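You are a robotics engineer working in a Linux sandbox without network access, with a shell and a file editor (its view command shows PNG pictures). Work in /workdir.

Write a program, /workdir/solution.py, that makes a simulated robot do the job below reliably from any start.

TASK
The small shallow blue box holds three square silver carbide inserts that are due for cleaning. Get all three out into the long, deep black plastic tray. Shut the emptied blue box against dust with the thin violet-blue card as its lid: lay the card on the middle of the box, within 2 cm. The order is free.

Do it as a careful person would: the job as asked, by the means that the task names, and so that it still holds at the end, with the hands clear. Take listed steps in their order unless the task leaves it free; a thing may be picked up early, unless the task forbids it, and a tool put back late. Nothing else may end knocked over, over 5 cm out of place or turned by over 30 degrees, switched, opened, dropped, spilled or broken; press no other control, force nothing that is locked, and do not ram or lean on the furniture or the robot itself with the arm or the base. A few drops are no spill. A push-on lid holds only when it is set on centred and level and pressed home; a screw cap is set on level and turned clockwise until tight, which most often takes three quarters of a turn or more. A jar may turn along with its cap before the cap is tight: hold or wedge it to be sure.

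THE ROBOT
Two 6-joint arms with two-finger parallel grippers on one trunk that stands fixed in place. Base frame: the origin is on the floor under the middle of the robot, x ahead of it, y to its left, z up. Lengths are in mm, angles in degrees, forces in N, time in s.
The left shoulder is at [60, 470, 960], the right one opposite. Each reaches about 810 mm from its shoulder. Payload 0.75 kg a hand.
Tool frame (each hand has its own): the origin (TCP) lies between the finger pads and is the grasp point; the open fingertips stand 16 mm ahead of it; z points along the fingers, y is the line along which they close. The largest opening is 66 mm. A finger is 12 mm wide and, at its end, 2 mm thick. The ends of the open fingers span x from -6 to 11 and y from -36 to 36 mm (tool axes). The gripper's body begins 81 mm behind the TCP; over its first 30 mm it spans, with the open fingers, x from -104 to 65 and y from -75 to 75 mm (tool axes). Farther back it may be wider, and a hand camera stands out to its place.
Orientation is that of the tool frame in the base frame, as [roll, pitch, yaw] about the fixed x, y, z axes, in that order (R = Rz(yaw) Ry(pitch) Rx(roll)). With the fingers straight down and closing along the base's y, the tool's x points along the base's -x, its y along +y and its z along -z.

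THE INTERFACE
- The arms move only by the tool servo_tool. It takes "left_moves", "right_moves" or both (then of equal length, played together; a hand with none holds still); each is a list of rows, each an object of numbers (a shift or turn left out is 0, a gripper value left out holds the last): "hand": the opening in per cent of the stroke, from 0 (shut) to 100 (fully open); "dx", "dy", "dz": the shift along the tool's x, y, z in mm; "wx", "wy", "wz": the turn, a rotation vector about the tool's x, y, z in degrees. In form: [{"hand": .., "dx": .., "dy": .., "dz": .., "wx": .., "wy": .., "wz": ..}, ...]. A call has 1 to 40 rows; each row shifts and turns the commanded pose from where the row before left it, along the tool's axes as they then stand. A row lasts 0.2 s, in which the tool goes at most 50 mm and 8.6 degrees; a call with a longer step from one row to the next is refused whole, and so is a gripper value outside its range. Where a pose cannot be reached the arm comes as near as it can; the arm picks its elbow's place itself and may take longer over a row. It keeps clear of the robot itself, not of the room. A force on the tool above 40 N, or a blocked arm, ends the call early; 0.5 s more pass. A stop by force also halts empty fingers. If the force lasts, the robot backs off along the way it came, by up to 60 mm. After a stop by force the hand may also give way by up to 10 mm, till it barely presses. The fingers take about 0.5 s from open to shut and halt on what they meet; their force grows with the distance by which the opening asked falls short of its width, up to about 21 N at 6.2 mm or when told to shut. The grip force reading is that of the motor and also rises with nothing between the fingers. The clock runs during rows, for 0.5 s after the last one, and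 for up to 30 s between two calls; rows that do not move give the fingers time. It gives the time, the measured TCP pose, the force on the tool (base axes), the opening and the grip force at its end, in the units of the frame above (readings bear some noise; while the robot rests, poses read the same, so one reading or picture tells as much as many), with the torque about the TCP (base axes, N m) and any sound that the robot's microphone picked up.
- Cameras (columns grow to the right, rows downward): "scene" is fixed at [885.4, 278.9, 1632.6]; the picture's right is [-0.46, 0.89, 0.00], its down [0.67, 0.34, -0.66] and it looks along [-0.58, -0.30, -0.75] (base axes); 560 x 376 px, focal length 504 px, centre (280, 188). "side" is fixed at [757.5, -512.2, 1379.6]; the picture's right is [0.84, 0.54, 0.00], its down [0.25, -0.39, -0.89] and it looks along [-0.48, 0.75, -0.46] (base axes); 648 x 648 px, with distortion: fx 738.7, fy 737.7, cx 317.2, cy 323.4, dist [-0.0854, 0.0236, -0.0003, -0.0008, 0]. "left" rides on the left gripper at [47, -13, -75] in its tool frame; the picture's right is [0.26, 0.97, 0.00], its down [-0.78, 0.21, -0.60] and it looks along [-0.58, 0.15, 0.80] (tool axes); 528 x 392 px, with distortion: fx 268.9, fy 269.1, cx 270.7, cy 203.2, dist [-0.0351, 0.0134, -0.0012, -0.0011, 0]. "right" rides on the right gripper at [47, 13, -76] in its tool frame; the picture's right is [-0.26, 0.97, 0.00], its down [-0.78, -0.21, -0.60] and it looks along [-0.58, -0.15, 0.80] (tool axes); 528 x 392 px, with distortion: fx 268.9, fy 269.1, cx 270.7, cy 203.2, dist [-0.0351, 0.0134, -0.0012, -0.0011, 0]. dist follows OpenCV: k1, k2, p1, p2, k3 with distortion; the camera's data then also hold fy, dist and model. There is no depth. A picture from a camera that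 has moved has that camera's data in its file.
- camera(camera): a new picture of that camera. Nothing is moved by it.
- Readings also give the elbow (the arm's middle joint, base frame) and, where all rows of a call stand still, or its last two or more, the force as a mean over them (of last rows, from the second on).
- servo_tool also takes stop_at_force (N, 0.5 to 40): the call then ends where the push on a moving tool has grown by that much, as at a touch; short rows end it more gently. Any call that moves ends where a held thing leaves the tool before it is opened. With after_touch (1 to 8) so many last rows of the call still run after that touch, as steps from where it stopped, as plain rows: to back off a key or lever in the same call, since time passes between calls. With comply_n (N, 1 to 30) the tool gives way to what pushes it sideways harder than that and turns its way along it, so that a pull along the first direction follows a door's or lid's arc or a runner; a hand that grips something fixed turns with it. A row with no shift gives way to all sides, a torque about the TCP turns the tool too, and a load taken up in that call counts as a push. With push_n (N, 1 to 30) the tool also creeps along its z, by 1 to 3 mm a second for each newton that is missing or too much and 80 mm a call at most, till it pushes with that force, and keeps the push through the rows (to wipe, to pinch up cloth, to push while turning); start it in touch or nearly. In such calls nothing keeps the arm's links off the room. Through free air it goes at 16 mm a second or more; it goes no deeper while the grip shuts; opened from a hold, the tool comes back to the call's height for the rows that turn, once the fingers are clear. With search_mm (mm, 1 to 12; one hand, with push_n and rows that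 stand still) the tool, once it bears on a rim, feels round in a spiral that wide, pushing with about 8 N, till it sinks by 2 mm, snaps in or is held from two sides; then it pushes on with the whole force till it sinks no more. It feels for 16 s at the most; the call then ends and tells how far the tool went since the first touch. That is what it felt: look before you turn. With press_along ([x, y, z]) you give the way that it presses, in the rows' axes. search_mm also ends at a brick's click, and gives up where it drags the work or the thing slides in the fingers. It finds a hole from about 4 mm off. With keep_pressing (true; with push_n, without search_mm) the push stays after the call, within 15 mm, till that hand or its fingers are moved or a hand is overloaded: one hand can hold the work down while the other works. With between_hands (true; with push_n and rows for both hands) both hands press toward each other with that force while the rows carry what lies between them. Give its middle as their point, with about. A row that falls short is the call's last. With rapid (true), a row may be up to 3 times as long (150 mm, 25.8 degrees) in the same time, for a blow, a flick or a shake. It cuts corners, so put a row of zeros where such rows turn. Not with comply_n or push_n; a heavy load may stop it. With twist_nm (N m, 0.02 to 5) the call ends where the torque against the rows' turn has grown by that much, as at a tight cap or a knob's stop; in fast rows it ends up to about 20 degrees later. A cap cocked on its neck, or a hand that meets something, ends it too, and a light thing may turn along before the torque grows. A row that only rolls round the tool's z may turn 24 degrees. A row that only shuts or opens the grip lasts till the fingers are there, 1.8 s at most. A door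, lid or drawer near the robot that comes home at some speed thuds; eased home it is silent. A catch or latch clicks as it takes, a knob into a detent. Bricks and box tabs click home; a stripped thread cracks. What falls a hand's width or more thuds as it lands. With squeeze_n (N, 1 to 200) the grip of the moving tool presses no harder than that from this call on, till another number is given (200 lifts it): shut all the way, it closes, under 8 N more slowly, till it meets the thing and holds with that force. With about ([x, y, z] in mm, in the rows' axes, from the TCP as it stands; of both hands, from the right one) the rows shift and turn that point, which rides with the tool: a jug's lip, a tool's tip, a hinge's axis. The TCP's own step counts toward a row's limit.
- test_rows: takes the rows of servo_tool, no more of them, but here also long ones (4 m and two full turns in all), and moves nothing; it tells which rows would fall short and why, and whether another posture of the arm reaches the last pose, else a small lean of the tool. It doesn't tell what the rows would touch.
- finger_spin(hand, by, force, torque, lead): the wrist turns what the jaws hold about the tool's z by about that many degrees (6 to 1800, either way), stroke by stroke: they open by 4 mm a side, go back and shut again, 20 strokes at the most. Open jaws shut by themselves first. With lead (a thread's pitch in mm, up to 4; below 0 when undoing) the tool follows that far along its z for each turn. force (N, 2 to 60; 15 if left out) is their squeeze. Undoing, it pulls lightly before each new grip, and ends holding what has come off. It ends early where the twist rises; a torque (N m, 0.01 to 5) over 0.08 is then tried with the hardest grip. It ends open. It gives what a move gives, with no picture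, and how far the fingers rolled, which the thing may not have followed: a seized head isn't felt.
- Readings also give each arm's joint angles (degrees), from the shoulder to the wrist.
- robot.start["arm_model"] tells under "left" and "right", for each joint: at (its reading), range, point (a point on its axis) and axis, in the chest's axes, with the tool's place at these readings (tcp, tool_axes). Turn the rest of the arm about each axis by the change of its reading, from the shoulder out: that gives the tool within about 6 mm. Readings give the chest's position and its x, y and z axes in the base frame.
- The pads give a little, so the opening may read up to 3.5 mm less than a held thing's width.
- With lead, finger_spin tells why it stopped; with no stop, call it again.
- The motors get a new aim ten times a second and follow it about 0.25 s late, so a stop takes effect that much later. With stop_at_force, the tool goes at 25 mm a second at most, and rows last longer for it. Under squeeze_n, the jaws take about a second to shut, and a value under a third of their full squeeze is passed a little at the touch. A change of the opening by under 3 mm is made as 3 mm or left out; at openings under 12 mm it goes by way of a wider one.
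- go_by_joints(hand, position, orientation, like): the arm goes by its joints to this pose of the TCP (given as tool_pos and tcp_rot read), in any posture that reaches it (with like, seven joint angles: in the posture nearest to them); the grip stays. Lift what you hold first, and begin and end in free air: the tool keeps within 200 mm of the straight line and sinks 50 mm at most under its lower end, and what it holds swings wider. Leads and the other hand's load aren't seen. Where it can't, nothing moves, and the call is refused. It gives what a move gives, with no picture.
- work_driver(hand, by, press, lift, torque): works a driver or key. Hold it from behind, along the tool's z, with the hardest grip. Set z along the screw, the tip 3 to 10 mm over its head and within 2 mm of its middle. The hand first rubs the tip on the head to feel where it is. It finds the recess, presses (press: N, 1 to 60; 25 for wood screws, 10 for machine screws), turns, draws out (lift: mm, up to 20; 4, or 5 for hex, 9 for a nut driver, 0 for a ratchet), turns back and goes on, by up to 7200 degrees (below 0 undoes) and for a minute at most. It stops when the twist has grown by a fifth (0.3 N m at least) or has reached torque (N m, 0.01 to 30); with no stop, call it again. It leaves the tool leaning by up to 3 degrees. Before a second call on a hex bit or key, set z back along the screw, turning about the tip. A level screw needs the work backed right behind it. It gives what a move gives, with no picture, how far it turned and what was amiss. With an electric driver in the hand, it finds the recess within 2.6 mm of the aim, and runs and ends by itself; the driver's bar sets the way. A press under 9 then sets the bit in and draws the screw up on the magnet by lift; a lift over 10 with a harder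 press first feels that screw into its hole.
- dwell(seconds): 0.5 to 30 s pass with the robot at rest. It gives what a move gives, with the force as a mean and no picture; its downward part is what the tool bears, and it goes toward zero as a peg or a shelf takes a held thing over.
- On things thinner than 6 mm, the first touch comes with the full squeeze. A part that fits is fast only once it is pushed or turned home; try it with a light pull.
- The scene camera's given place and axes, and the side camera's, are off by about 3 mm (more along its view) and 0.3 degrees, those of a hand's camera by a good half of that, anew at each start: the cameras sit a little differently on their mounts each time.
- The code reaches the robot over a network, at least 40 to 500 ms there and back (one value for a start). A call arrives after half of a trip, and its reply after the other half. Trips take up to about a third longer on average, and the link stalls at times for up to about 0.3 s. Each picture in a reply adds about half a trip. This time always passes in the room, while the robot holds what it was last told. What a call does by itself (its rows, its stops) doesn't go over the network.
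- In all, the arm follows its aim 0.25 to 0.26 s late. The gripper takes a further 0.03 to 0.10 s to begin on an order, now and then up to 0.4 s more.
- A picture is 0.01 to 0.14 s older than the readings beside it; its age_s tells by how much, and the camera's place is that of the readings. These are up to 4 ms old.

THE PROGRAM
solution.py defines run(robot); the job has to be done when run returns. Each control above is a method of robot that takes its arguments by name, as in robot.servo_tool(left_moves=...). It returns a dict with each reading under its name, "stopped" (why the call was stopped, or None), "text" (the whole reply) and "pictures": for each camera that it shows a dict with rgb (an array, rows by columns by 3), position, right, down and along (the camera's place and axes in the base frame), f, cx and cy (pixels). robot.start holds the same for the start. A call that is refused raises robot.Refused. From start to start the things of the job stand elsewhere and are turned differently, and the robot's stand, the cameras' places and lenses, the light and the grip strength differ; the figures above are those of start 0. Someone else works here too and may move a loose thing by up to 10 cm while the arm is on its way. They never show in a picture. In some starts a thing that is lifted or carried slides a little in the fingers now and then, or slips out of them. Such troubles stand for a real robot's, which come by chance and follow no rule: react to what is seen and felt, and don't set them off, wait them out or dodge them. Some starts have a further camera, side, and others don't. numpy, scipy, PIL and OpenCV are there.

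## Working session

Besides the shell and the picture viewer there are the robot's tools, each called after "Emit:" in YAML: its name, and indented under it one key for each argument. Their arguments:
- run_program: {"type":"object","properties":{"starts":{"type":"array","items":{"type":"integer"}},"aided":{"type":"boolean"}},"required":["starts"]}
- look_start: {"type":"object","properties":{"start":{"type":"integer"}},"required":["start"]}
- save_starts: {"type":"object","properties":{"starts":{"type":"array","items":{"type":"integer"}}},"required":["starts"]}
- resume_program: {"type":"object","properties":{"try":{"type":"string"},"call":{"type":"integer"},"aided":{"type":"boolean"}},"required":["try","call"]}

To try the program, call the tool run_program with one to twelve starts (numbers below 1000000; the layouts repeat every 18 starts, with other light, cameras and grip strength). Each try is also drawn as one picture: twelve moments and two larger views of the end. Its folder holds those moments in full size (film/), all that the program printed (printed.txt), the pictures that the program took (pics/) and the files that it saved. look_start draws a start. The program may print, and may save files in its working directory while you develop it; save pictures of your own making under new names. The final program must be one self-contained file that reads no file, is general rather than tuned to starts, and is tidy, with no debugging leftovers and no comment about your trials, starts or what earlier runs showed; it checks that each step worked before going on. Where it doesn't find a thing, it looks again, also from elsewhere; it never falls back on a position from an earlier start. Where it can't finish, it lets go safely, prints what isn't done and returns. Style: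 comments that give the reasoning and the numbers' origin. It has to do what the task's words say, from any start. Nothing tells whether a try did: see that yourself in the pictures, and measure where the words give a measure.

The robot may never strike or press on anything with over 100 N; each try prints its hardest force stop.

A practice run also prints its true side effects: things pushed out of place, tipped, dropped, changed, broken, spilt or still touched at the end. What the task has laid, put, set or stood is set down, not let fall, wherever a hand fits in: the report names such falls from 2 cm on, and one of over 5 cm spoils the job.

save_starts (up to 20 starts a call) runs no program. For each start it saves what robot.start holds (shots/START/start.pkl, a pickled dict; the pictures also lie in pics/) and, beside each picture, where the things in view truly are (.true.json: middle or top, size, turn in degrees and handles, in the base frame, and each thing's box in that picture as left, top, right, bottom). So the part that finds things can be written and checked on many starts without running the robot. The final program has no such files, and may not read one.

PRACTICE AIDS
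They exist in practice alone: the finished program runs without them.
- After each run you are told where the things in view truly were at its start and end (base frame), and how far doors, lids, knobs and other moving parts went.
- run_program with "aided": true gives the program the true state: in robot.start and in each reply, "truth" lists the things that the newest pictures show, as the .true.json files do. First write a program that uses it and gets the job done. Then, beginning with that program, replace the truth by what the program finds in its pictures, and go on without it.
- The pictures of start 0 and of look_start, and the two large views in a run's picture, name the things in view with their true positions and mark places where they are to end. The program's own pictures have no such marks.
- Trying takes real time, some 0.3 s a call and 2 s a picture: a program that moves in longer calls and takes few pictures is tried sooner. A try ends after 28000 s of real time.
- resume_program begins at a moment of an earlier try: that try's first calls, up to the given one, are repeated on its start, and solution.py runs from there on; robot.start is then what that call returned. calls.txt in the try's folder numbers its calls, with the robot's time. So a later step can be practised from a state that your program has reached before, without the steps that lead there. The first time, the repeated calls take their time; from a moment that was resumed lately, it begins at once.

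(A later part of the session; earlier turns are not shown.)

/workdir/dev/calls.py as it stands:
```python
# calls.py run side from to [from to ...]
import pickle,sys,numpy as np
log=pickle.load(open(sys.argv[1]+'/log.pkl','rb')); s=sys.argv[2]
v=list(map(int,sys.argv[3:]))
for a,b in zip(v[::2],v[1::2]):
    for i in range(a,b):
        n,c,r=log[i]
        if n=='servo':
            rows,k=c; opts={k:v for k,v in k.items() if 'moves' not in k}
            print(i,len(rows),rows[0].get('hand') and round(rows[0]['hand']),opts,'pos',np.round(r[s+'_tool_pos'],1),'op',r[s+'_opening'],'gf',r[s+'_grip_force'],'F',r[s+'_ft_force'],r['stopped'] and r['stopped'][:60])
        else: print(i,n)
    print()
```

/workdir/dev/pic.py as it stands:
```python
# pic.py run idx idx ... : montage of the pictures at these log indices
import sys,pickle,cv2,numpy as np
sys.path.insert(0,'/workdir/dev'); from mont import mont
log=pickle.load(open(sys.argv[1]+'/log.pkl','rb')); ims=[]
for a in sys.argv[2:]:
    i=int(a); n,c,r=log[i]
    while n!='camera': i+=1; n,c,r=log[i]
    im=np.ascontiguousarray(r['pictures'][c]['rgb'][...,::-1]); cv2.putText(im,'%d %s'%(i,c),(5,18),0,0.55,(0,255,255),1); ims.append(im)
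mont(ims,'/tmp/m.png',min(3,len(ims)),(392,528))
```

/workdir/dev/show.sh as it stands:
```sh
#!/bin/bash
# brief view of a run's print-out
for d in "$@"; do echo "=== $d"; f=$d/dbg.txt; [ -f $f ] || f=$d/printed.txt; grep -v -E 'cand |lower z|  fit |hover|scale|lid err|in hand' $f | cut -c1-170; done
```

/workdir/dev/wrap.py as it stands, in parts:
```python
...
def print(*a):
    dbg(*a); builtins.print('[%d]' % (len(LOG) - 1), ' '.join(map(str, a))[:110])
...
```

View /tmp/m.png

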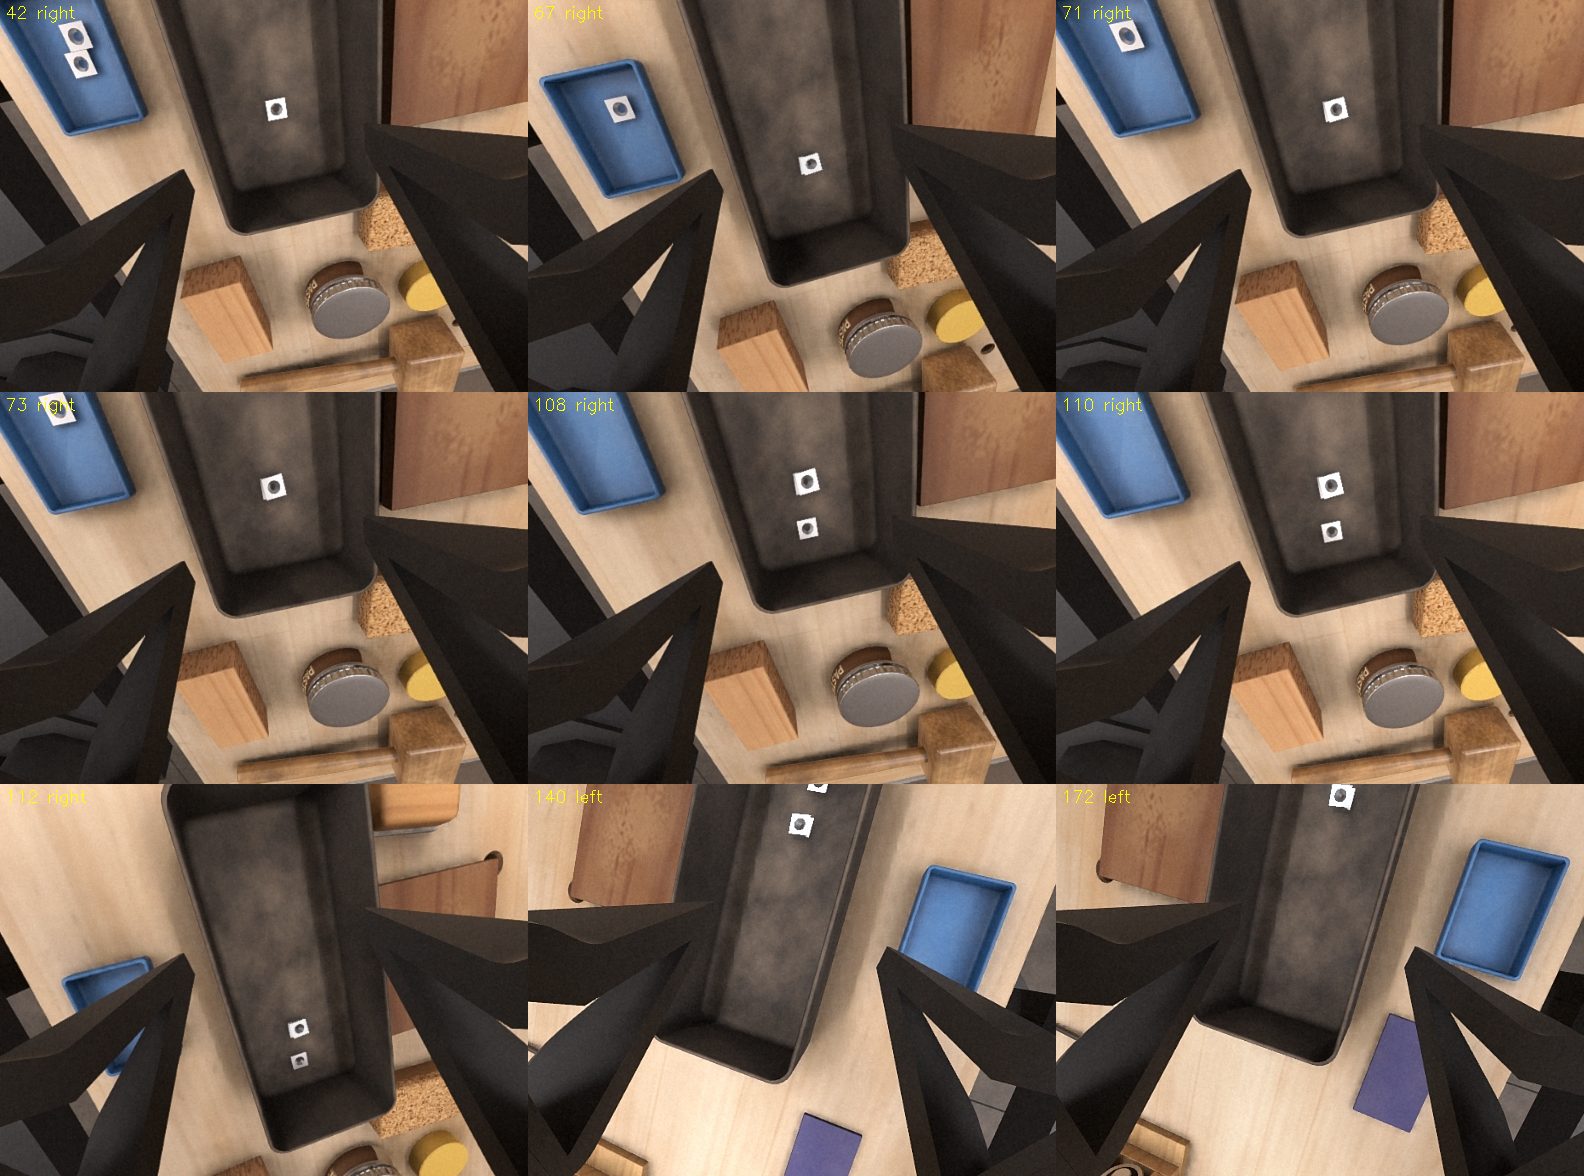

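```bash
cd /workdir && python3 - <<'E'
import pickle,cv2,numpy as np
log=pickle.load(open('runs/030_start25/log.pkl','rb'))
def crop(i,c,x,y,h=22):
    im=log[i][2]['pictures'][c]['rgb'][max(y-h,0):y+h,x-h:x+h,::-1]
    return cv2.resize(im,(396,396),interpolation=cv2.INTER_CUBIC)
cv2.imwrite('/tmp/m.png',np.vstack([np.hstack([crop(42,'right',276,109),crop(71,'right',279,110),crop(73,'right',274,95)]),np.hstack([crop(108,'right',278,90),crop(108,'right',279,136),crop(140,'left',272,41)])]))
E
grep -E "^\[(42|71|73|108|140)\]" runs/030_start25/dbg.txt | cut -c1-150
```

```text
[42]     tray tray at (470.8, -71.7, 878.5), turned -94.3 0.96 wrong 0.03
[42]         scale 1.02
[42]       cand insert at (461.8, -126.5, 882.5), turned 80.0 79 -> [ 462.1 -126.8  882.5] 84 1.0
[42]     in tray [insert at (462.1, -126.8, 882.5), turned 84.2] 1
[71]     tray tray at (469.0, -73.5, 878.2), turned -94.2 0.91 wrong 0.04
[71]         scale 1.06
[71]       cand insert at (461.5, -130.5, 882.2), turned 0.0 62 -> [ 461.3 -131.   882.2] 0 0.79
[71]     in tray [insert at (461.3, -131.0, 882.2), turned 0.2] 1
[73]     tray tray at (470.0, -73.5, 878.2), turned -94.5 0.86 wrong 0.04
[73]         scale 1.06
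[73]       cand insert at (462.5, -131.2, 882.2), turned 0.0 67 -> [ 462.3 -130.9  882.2] 1 0.81
[73]     in tray [insert at (462.3, -130.9, 882.2), turned 0.6] 1
[108]     tray tray at (474.5, -70.8, 878.2), turned -93.7 0.87 wrong 0.08
[108]         scale 1.03
[108]       cand insert at (459.5, -163.0, 882.2), turned 80.0 81 -> [ 459.6 -162.7  882.2] 86 1.0
[108]         scale 1.06
[108]       cand insert at (468.5, -128.5, 882.2), turned 0.0 63 -> [ 468.  -128.4  882.2] 0 0.78
[108]     in tray [insert at (459.6, -162.7, 882.2), turned 85.9, insert at (468.0, -128.4, 882.2), turned -0.0] 2
[140]     tray tray at (469.1, -63.3, 881.1), turned -87.2 0.98 wrong 0.03
[140]         scale 1.13
[140]       cand insert at (469.8, -121.0, 885.1), turned 0.0 50 -> [ 471.5 -121.2  885.1] 4 0.88
[140]         scale 1.00
[140]       cand insert at (466.8, -153.3, 885.1), turned 80.0 35 -> [ 466.8 -153.3  885.1] 80 0.0
[140]         scale 1.00
[140]       cand insert at (484.8, -120.3, 885.1), turned 0.0 26 -> [ 484.8 -120.3  885.1] 0 0.0
[140]     in tray [insert at (471.5, -121.2, 885.1), turned 4.1] 2
```

View /tmp/m.png

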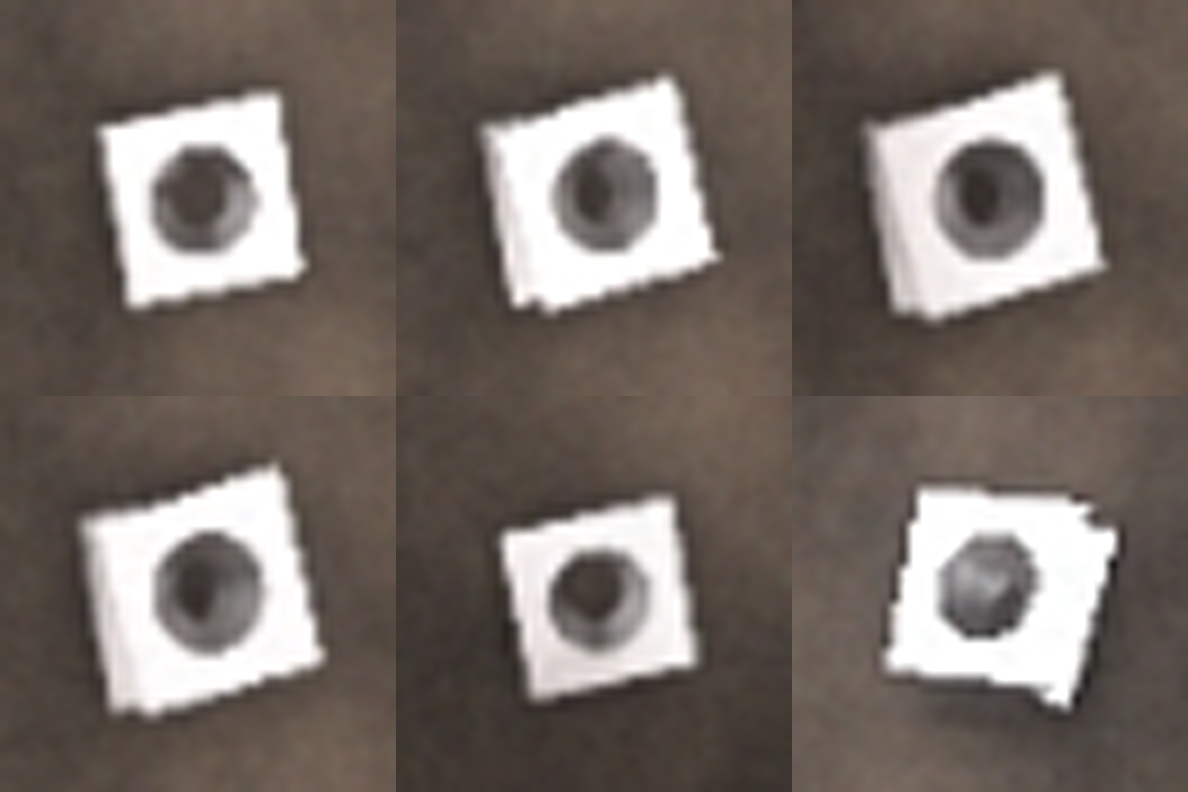

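```bash
cd /workdir && dev/show.sh runs/030_start27 | cut -c1-150 | sed -n '22,90p' | grep -v "in tray \[\]"
```

```text
[66] take insert at (381.4, 21.8, 883.1), turned 51.9 hold(op 23 turn 180 lean 10 roll 0 shift [1.4 0. ] up 0 cost 1.1 short 0.0 None)
[77]   down: off [ 0.1  1.5 -1. ] tilt [0.2 0.6 0. ]
[78]   grip 14.4 [378.8  20.2 883. ]
[80] drop hold(op 22 turn 0 lean 15 roll 7 shift [-20.  -3.] up 0 cost 2.9 short 0.0 None) [510.2  48.8 879.6]
[81]    STOPPED 81 stopped in row 8 (left hand): the held thing left the tool; the commanded pose is now the measured one
[82] Trying again: a move didn't finish: stopped in row 8 (left hand): the held thing left the tool; the commanded pose is now the measured one
[88]     tray tray at (507.3, 27.1, 879.2), turned -91.3 0.94 wrong 0.18
[91] survey tray at (507.6, 21.6, 880.0), turned -88.5 0.87
[93]     tray tray at (505.0, 23.0, 879.2), turned -91.2 0.98 wrong 0.03
[93]     in tray [insert at (515.5, 81.6, 883.2), turned 0.8, insert at (545.8, 90.2, 883.2), turned 64.4] 2
[95] take insert at (392.3, 48.4, 883.4), turned 82.7 hold(op 20 turn 180 lean 5 roll 0 shift [0.7 0. ] up 0 cost 1.2 short 0.1 box)
[105]   down: off [-1.2  0.3 -0.2] tilt [0.5 0.1 0. ]
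[106]   grip 14.1 [390.6  48.3 883.6]
[109] drop hold(op 22 turn 0 lean 15 roll 14 shift [-20.  -16.2] up 0 cost 3.0 short 0.0 tray) [521.6  42.7 883.1]
[110]    STOPPED 110 stopped in row 4 (left hand): the held thing left the tool; the commanded pose is now the measured one
[111] Trying again: a move didn't finish: stopped in row 4 (left hand): the held thing left the tool; the commanded pose is now the measured one
[117]     tray tray at (507.7, 26.8, 879.7), turned -91.2 0.97 wrong 0.24
[120] survey tray at (507.6, 21.6, 880.0), turned -88.5 0.86
[122]     tray tray at (504.6, 22.6, 879.7), turned -91.2 0.98 wrong 0.08
[122]     in tray [insert at (515.2, 81.3, 883.7), turned 1.0, insert at (545.6, 89.9, 883.7), turned 63.8] 2
[126]     tray tray at (506.6, 28.1, 879.4), turned -91.4 0.88 wrong 0.11
[126]     in tray [insert at (514.0, 82.1, 883.4), turned 0.9, insert at (544.5, 90.7, 883.4), turned 63.0] 2
[128]     tray tray at (506.2, 27.6, 879.4), turned -91.5 0.90 wrong 0.04
[128]     in tray [insert at (516.7, 79.9, 883.4), turned 0.9, insert at (547.3, 88.6, 883.4), turned 64.5] 2
[130]     tray tray at (506.4, 24.5, 879.4), turned -91.5 0.81 wrong 0.09
[130]     in tray [insert at (513.1, 81.9, 883.4), turned 0.8, insert at (543.4, 90.5, 883.4), turned 63.7] 2
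[132]     tray tray at (507.1, 26.7, 879.4), turned -91.3 0.97 wrong 0.08
[132]     in tray [insert at (515.0, 81.2, 883.4), turned 0.2, insert at (545.4, 89.7, 883.4), turned 65.1] 2
[136]     tray tray at (508.4, 26.6, 879.4), turned -91.5 0.36 wrong 0.22
[136] take insert at (353.8, 85.8, 879.5), turned 62.5 hold(op 23 turn 90 lean -5 roll 0 shift [1.3 0. ] up 0 cost 1.7 short 0.0 None)
[148]   down: off [ 1.   0.4 -1.2] tilt [0.3 0.1 0. ]
[149]   grip 14.1 [351.8  82.6 881. ]
[150]    STOPPED 150 stopped in row 4 (left hand): the held thing left the tool; the commanded pose is now the measured one
[151] Trying again: a move didn't finish: stopped in row 4 (left hand): the held thing left the tool; the commanded pose is now the measured one
[158]     tray tray at (507.2, 26.8, 879.8), turned -91.3 0.97 wrong 0.04
[158]     in tray [insert at (515.0, 81.4, 883.8), turned 0.5, insert at (545.5, 89.9, 883.8), turned 63.7] 2
[162]     tray tray at (506.8, 28.3, 880.1), turned -91.3 0.87 wrong 0.05
[162]     in tray [insert at (513.7, 82.1, 884.1), turned 0.8, insert at (544.1, 90.7, 884.1), turned 62.9] 2
[164]     tray tray at (504.2, 26.7, 880.1), turned -91.3 0.92 wrong 0.04
[164]     in tray [insert at (516.2, 80.7, 884.1), turned 1.7, insert at (546.6, 89.4, 884.1), turned 66.3] 2
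[166]     tray tray at (506.5, 24.4, 880.1), turned -91.5 0.81 wrong 0.08
[166]     in tray [insert at (513.1, 82.0, 884.1), turned 0.4, insert at (543.3, 90.5, 884.1), turned 64.4] 2
[168]     tray tray at (507.3, 26.6, 880.1), turned -91.4 0.96 wrong 0.17
[171] survey tray at (507.6, 21.6, 880.0), turned -88.5 0.86
[173]     tray tray at (504.9, 22.7, 880.1), turned -91.2 0.98 wrong 0.17
[176] survey tray at (507.6, 21.6, 880.0), turned -88.5 0.87
[178]     tray tray at (505.0, 23.1, 880.1), turned -91.0 0.97 wrong 0.16
[181] survey tray at (507.6, 21.6, 880.0), turned -88.5 0.86
[183] search tray at (504.0, 25.2, 880.0), turned -91.5 0.15
[185] search tray at (184.4, 398.0, 880.0), turned -88.5 0.27
[187] search tray at (570.4, 92.0, 880.0), turned -8.5 0.04
[189] search tray at (198.8, 10.4, 880.0), turned 1.5 0.34
[191] search tray at (502.0, 28.4, 880.0), turned -91.5 0.32
[194] search tray at (195.2, -74.8, 880.0), turned 28.5 0.51
[197]     tray tray at (194.8, -76.8, 880.1), turned -153.6 0.07 wrong 0.12
[200] survey tray at (507.6, 21.6, 880.0), turned -88.5 0.86
[200] Trying again: the hand camera can't make out the tray
[205]     tray tray at (507.5, 26.6, 879.3), turned -91.4 0.95 wrong 0.06
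[205]     in tray [insert at (514.9, 81.2, 883.3), turned 0.5, insert at (545.4, 89.8, 883.3), turned 64.4] 2
[209]     tray tray at (506.9, 28.1, 879.5), turned -91.4 0.88 wrong 0.14
[209]     in tray [insert at (513.7, 82.4, 883.5), turned 0.7, insert at (544.2, 91.0, 883.5), turned 63.3] 2
[211]     tray tray at (504.1, 27.1, 879.5), turned -91.3 0.94 wrong 0.03
[211]     in tray [insert at (516.5, 81.0, 883.5), turned 1.4, insert at (547.1, 89.7, 883.5), turned 62.8] 2
[213]     tray tray at (506.0, 29.1, 879.5), turned -91.6 0.94 wrong 0.08
[213]     in tray [insert at (513.2, 82.3, 883.5), turned 0.5, insert at (543.6, 90.8, 883.5), turned 64.2] 2
[215]     tray tray at (507.2, 26.9, 879.5), turned -91.4 0.97 wrong 0.08
[215]     in tray [insert at (514.9, 81.3, 883.5), turned 0.7, insert at (545.3, 89.8, 883.5), turned 63.6] 2
[219]     tray tray at (507.5, 26.9, 879.5), turned -91.5 0.36 wrong 0.34
[219] slide insert at (353.6, 83.9, 879.4), turned 62.8 [ 0. 16.  0.] hold(op 0 turn 225 lean 0 roll 0 shift [0. 0.] up 2.4 cost 0.2 short 0.0 None)
```

```bash
cd /workdir && dev/show.sh runs/030_start21 | grep -v "tray tray\|in tray" | cut -c1-170 | sed -n '5,70p'
```

```text
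[11] take insert at (388.2, -48.1, 887.4), turned 0.3 hold(op 23 turn 90 lean 5 roll 0 shift [0.7 0. ] up 0 cost 0.1 short 0.0 None)
[24]   down: off [-0.2  0.8 -0.6] tilt [-0.9 -0.1  0. ]
[25]   grip 14.0 [389.4 -45.5 889.1]
[27] drop hold(op 22 turn 0 lean -15 roll 7 shift [70. -8.] up 0 cost 4.3 short 0.0 None) [526.7 -99.8 882.4]
[28]    STOPPED 28 stopped in row 14 (right hand): the held thing left the tool; the commanded pose is now the measured one
[28]    SOUND 28 ['heard: thud']
[29] Trying again: a move didn't finish: stopped in row 14 (right hand): the held thing left the tool; the commanded pose is now the measured one
[44] take insert at (388.4, -24.1, 887.6), turned 0.6 hold(op 23 turn 90 lean 5 roll 0 shift [-1.3  0. ] up 0 cost 0.7 short 0.0 None)
[61]   down: off [ 0.1  0.3 -0.7] tilt [ 0.1  0.1 -0. ]
[62]   grip 14.0 [390.4 -22.5 889.6]
[64] drop hold(op 22 turn 0 lean -15 roll 7 shift [70. -8.] up 0 cost 4.6 short 0.0 None) [ 527.6 -101.   886.2]
[88] take insert at (393.6, -8.2, 887.8), turned 0.6 hold(op 23 turn 90 lean 10 roll -3 shift [1.4 0. ] up 0 cost 1.3 short 0.0 box)
[98]   down: off [ 0.2 -0.1 -0.6] tilt [-0.4  0.2  0. ]
[99]   grip 14.0 [393.1  -3.2 890.3]
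[101] drop hold(op 22 turn 0 lean -15 roll 14 shift [ 35.  -16.2] up 0 cost 5.7 short 0.0 None) [531.6 -66.3 887.7]
[102]    STOPPED 102 stopped in row 28 (right hand): the held thing left the tool; the commanded pose is now the measured one
[103] Trying again: a move didn't finish: stopped in row 28 (right hand): the held thing left the tool; the commanded pose is now the measured one
[123] slide insert at (454.3, -19.9, 882.7), turned -2.0 [-36. -80.   0.] hold(op 0 turn 180 lean -25 roll 0 shift [0. 0.] up 2.4 cost 3.7 short 0.1 tray)
[151] take insert at (454.3, -20.9, 882.5), turned -1.2 hold(op 23 turn 180 lean -25 roll 0 shift [0.4 0. ] up 0 cost 4.7 short 0.0 None)
[164]   down: off [ 1.2 -1.6  1.7] tilt [-0.2  0.4  0. ]
[165]   grip 14.2 [450.5 -20.7 882.8]
[167] drop hold(op 22 turn 0 lean -25 roll 7 shift [15. -8.] up 0 cost 3.8 short 0.0 None) [526.2 -45.7 886.7]
[207] card plan (hold(op 64 turn 0 lean 20 roll 0 shift [2. 0.] up 0 cost 1.4 short 0.0 None), hold(op 61 turn 0 lean 20 roll 0 shift [2. 0.] up 0 cost 2.0 short 0.0 None
[207] take card at (456.0, 173.4, 877.2), turned -90.6 hold(op 64 turn 0 lean 20 roll 0 shift [2. 0.] up 0 cost 1.4 short 0.0 None)
[219]   down: off [-0.3  0.1 -1.3] tilt [0.  0.5 0. ]
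[220]   grip 53.6 [455.4 172.5 880.1]
[222] route [array([400.5,  98.5, 911. ]), array([377.8, -45.1, 911. ])] hold(op 61 turn 0 lean 20 roll 0 shift [2. 0.] up 0 cost 2.2 short 0.0 None)
[224]    STOPPED 224 stopped in row 6 (left hand): the held thing left the tool; the commanded pose is now the measured one
[225] Trying again: a move didn't finish: stopped in row 6 (left hand): the held thing left the tool; the commanded pose is now the measured one
[231]     at box card at (393.0, 47.4, 878.4), turned -104.0 0.70/1.00 [ 0.7 -0.   0. ]
[233]     at box card at (393.2, 46.4, 878.7), turned -104.0 0.93/1.00 [1.1 0.  0. ]
[239] card plan (hold(op 64 turn 0 lean 15 roll 0 shift [1.5 0. ] up 0 cost 12.2 short 4.2 tray), hold(op 61 turn 0 lean 15 roll 0 shift [1.5 0. ] up 0 cost 3.9 short 0.0
[239] slide card at (393.2, 46.4, 878.7), turned -104.0 [-10.2   0.4   0. ] hold(op 0 turn 0 lean 5 roll 0 shift [0.7 0. ] up 4 cost 0.3 short 0.0 None)
[242]     at box card at (393.1, 48.8, 877.6), turned -104.2 0.52/0.96 [ 0.1 -0.5  0. ]
[251]     at box card at (384.4, 47.2, 878.3), turned -102.5 0.94/0.99 [ 0.3 -0.9  0. ]
[251] lid card at (384.4, 47.2, 878.3), turned -102.5 box at (377.9, -43.9, 880.0), turned -101.0 0.26
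[251] slide card at (384.4, 47.2, 878.3), turned -102.5 [ 2.4 12.3  0. ] hold(op 0 turn 0 lean 0 roll 0 shift [0. 0.] up 4 cost 0.1 short 0.0 None)
[254]     at box card at (384.6, 48.0, 878.2), turned -102.8 0.60/0.98 [ 0.6 -0.2  0. ]
[268]     at box card at (386.6, 56.1, 878.6), turned -102.6 0.92/0.99 [ 0.1 -0.5  0. ]
[270] card plan (hold(op 64 turn 0 lean 20 roll 0 shift [2. 0.] up 0 cost 1.4 short 0.0 None), hold(op 61 turn 0 lean 20 roll 0 shift [2. 0.] up 0 cost 1.8 short 0.0 None
[270] take card at (386.6, 56.1, 878.6), turned -102.6 hold(op 64 turn 0 lean 20 roll 0 shift [2. 0.] up 0 cost 1.4 short 0.0 None)
[285]   down: off [-0.6 -0.1 -1.5] tilt [0.5 0.7 0. ]
[286]   grip 53.6 [389.3  57.3 879.7]
[287] route [array([384.1,  10.2, 910.7]), array([375.8, -47. , 910.7])] hold(op 61 turn 0 lean 20 roll 0 shift [2. 0.] up 0 cost 1.8 short 0.0 None)
[292]     box below box at (374.3, -39.1, 879.7), turned -101.1 0.02
[320]     at box card at (377.8, -45.2, 901.4), turned -101.8 0.89/0.85 [-2.3  1.2  0. ]
[320] lid card at (377.8, -45.2, 901.4), turned -101.8 box at (378.3, -47.1, 879.7), turned -102.6 -0.01
[321] The inserts lie in the tray and the card lies on the box.
```

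```bash
cd /workdir && python3 dev/pic.py runs/030_start27 88 117 136 168 173 183 191 194 219
```

```text
(no output)
```

View /tmp/m.png

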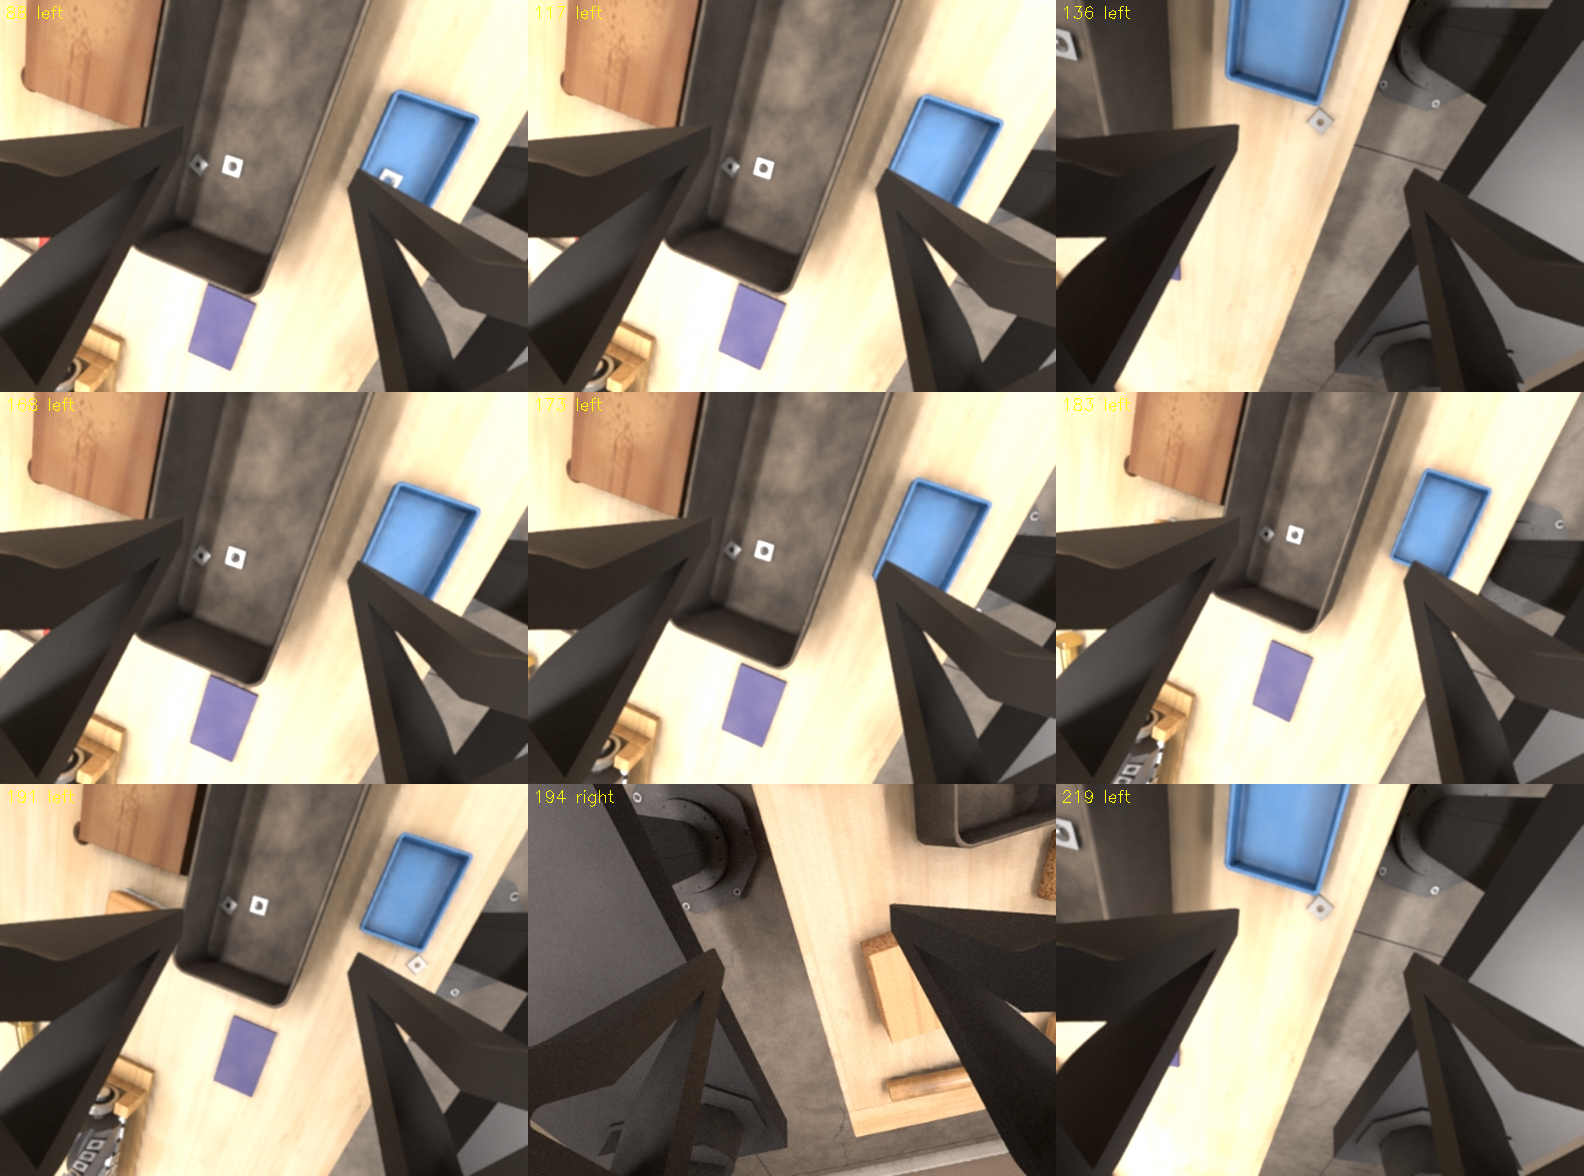

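```bash
cd /workdir && cat > /tmp/t2.py <<'E'
import pickle,glob,numpy as np,cv2
def stats(rgb):
    sm=cv2.GaussianBlur(rgb.astype(np.float32),(0,0),0.7); r,g,b=cv2.split(sm); v=sm.max(2)
    clip=(r>250).mean(); top=np.percentile(v,98)
    m=(r>0.75*top)&(r<248)&(r>b)
    ratio=np.median((r/np.maximum(b,1))[m]) if m.sum()>200 else np.nan
    return clip,top,ratio,np.percentile(np.where(r>250,np.maximum(v,1.3*b),v),98)
for d in sorted(glob.glob('runs/0[123][05]_start*')):
    try: log=pickle.load(open(d+'/log.pkl','rb'))
    except Exception: continue
    by={}
    for n,c,r in log:
        if n=='camera': by.setdefault(c,[]).append(r['pictures'][c]['rgb'])
    print(d[5:],' | '.join('%s clip %.2f top %.0f r/b %.2f new %.0f'%(c,*np.nanmax([stats(x) for x in v[:3]],0)) for c,v in by.items() if c in('left','right')))
log=pickle.load(open('runs/030_start27/log.pkl','rb'))
im=log[117][2]['pictures']['left']['rgb']; print(im[40:140:12,250:300:8].max(2)); print(im[40,470],im[300,300],im[200,320],im[200,305])
E
python3 /tmp/t2.py
```

```text
010_start1 left clip 0.00 top 244 r/b 1.30 new 244
010_start10 right clip 0.00 top 219 r/b 1.42 new 219 | left clip 0.05 top 253 r/b 1.47 new 253
010_start11 right clip 0.00 top 231 r/b 1.37 new 231 | left clip 0.00 top 244 r/b 1.34 new 244
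010_start12 right clip 0.00 top 230 r/b 1.25 new 230 | left clip 0.00 top 216 r/b 1.24 new 216
010_start13 left clip 0.00 top 214 r/b 1.39 new 214
010_start14 left clip 0.04 top 252 r/b 1.52 new 252
010_start15 left clip 0.07 top 255 r/b 1.29 new 271
010_start16 right clip 0.00 top 232 r/b 1.41 new 232 | left clip 0.00 top 232 r/b 1.40 new 232
010_start2 right clip 0.15 top 255 r/b 1.66 new 282
010_start6 right clip 0.06 top 254 r/b 1.40 new 255 | left clip 0.00 top 238 r/b 1.48 new 238
010_start7 right clip 0.00 top 221 r/b 1.46 new 221 | left clip 0.40 top 255 r/b 1.54 new 264
010_start9 left clip 0.00 top 245 r/b 1.46 new 245
015_start13 left clip 0.00 top 222 r/b 1.38 new 222
020_start18 left clip 0.00 top 222 r/b 1.21 new 222
025_start22 left clip 0.15 top 255 r/b 1.39 new 273
025_start23 left clip 0.00 top 208 r/b 1.30 new 208
025_start26 right clip 0.00 top 222 r/b 1.36 new 222 | left clip 0.08 top 255 r/b 1.38 new 263
025_start29 right clip 0.01 top 247 r/b 1.45 new 247 | left clip 0.00 top 227 r/b 1.38 new 227
025_start34 right clip 0.00 top 233 r/b 1.21 new 233 | left clip 0.00 top 222 r/b 1.24 new 222
025_start35 right clip 0.13 top 255 r/b 1.30 new 275 | left clip 0.09 top 255 r/b 1.40 new 261
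030_start21 right clip 0.09 top 254 r/b 1.43 new 254 | left clip 0.11 top 254 r/b 1.35 new 276
030_start24 right clip 0.19 top 255 r/b 1.48 new 269 | left clip 0.40 top 255 r/b 1.44 new 277
030_start25 right clip 0.00 top 236 r/b 1.45 new 236 | left clip 0.06 top 254 r/b 1.38 new 263
030_start27 left clip 0.24 top 255 r/b 1.49 new 295 | right clip 0.17 top 255 r/b 1.46 new 264
030_start28 right clip 0.09 top 255 r/b 1.34 new 262 | left clip 0.00 top 238 r/b 1.36 new 238
030_start30 right clip 0.02 top 248 r/b 1.33 new 248 | left clip 0.44 top 255 r/b 1.26 new 315
[[143 145 155 150 138 129 122]
 [143 144 154 160 148 132 118]
 [147 156 158 171 153 128 129]
 [155 166 172 159 144 135 140]
 [159 164 175 159 144 141 139]
 [153 159 165 155 140 135 122]
 [128 130 136 130 127 134 119]
 [144 137 133 136 147 139 129]
 [150 136 133 139 148 140 142]]
[255 255 216] [255 255 216] [179 151 119] [166 142 116]
```

```bash
cd /workdir && grep -E "^\[(12[3-9]|13[0-9]|15[1-9]|16[0-4])\]" runs/030_start21/dbg.txt | grep -v "scale\|tray" | cut -c1-150; python3 dev/calls.py runs/030_start21 right 124 138; python3 dev/pic.py runs/030_start21 123 126 145 151 205 229
```

```text
[123]     fit box at (393.2, -22.2, 882.7), turned -89.7 0.76/1.00 [-2.2 -2.9 -0. ]
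[123]       cand insert at (454.1, -20.1, 882.7), turned 0.0 16 -> [454.3 -19.9 882.7] -2 0.88
[126]       cand insert at (450.6, -20.6, 882.7), turned 0.0 22 -> [451.  -21.  882.7] -2 1.0
[128]       lower z-floor -2.7 [450.3 -21.8] lag 0.85 0.00
[129]       lower z-floor -3.1 [450.8 -21.7] lag 0.19 0.21
[130]       lower z-floor -3.3 [450.  -21.7] lag 0.39 0.40
[131]       lower z-floor -3.4 [450.1 -21.7] lag 0.58 0.54
[132]       lower z-floor -3.4 [450.3 -21.6] lag 0.77 0.74
[133]       lower z-floor -3.5 [450.5 -21.5] lag 0.97 0.88
[134]       lower z-floor -3.7 [450.6 -21.1] lag 1.07 0.97
[139]     fit box at (378.2, -39.9, 883.3), turned -102.6 0.89/1.00 [-2.4 -2.8  0. ]
[151]     fit box at (379.6, -40.0, 882.5), turned -102.9 0.68/1.00 [-2.3 -2.8  0. ]
[151]       cand insert at (454.1, -20.8, 882.5), turned 0.0 17 -> [454.3 -20.9 882.5] -1 0.92
[151] take insert at (454.3, -20.9, 882.5), turned -1.2 hold(op 23 turn 180 lean -25 roll 0 shift [0.4 0. ] up 0 cost 4.7 short 0.0 None)
[156]       cand insert at (451.3, -22.4, 882.5), turned 0.0 23 -> [451.7 -22.6 882.5] 0 1.0
[156]   hover 30 err [2.3 1.8 2.8]
[158]       cand insert at (450.9, -21.8, 882.5), turned 0.0 23 -> [451.1 -21.7 882.5] -2 0.9
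[158]   hover 7 err [ 0.6 -0.7  1.3]
[159]       lower z-floor -1.6 [450.3 -23.2] lag 1.00 0.32
[160]       lower z-floor -1.7 [450.3 -23.1] lag 0.51 0.53
[161]       lower z-floor -1.7 [450.2 -23.1] lag 0.71 0.56
[162]       lower z-floor -1.7 [450.3 -23. ] lag 0.90 0.74
[163]       lower z-floor -1.7 [450.3 -22.9] lag 1.09 0.95
[164]       cand insert at (451.1, -21.7, 882.5), turned 0.0 20 -> [452.  -21.3 882.5] -2 0.89
[164]   down: off [ 1.2 -1.6  1.7] tilt [-0.2  0.4  0. ]
124 18 0.0 {} pos [410.8 -19.2 991.8] op 0.0 gf 18.4 F [-3.4, -7.1, 0.1] None
125 7 None {} pos [440.5 -19.1 928.7] op 0.0 gf 18.8 F [3.3, 5.6, 5.3] None
126 camera
127 4 None {} pos [446.4 -20.6 909.7] op 0.0 gf 18.3 F [3.7, 4.1, 6.2] None
128 3 None {} pos [446.3 -21.5 900.3] op 0.0 gf 18.5 F [2.1, 2.9, 7.1] None
129 3 None {} pos [446.7 -21.3 899.9] op 0.0 gf 18.7 F [9.7, 16.0, 12.3] None
130 3 None {} pos [445.9 -21.3 899.7] op 0.0 gf 18.2 F [-13.5, -17.9, 2.2] None
131 3 None {} pos [446.  -21.3 899.6] op 0.0 gf 18.5 F [-5.3, -6.4, 7.4] None
132 3 None {} pos [446.2 -21.2 899.6] op 0.0 gf 18.1 F [-13.8, -17.7, 5.1] None
133 3 None {} pos [446.4 -21.1 899.5] op 0.0 gf 18.3 F [-13.6, -17.5, 6.7] None
134 3 None {} pos [446.5 -20.7 899.3] op 0.0 gf 18.8 F [-0.1, 2.4, 13.5] None
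135 24 None {} pos [411.1 -98.1 898.2] op 0.0 gf 18.1 F [11.3, 16.1, -0.8] None
136 6 None {} pos [402.4 -98.5 923. ] op 0.0 gf 18.6 F [0.7, 0.5, -8.4] None
137 7 None {} pos [370.1 -97.  991.4] op 0.0 gf 18.8 F [1.2, 0.3, -8.3] None
```

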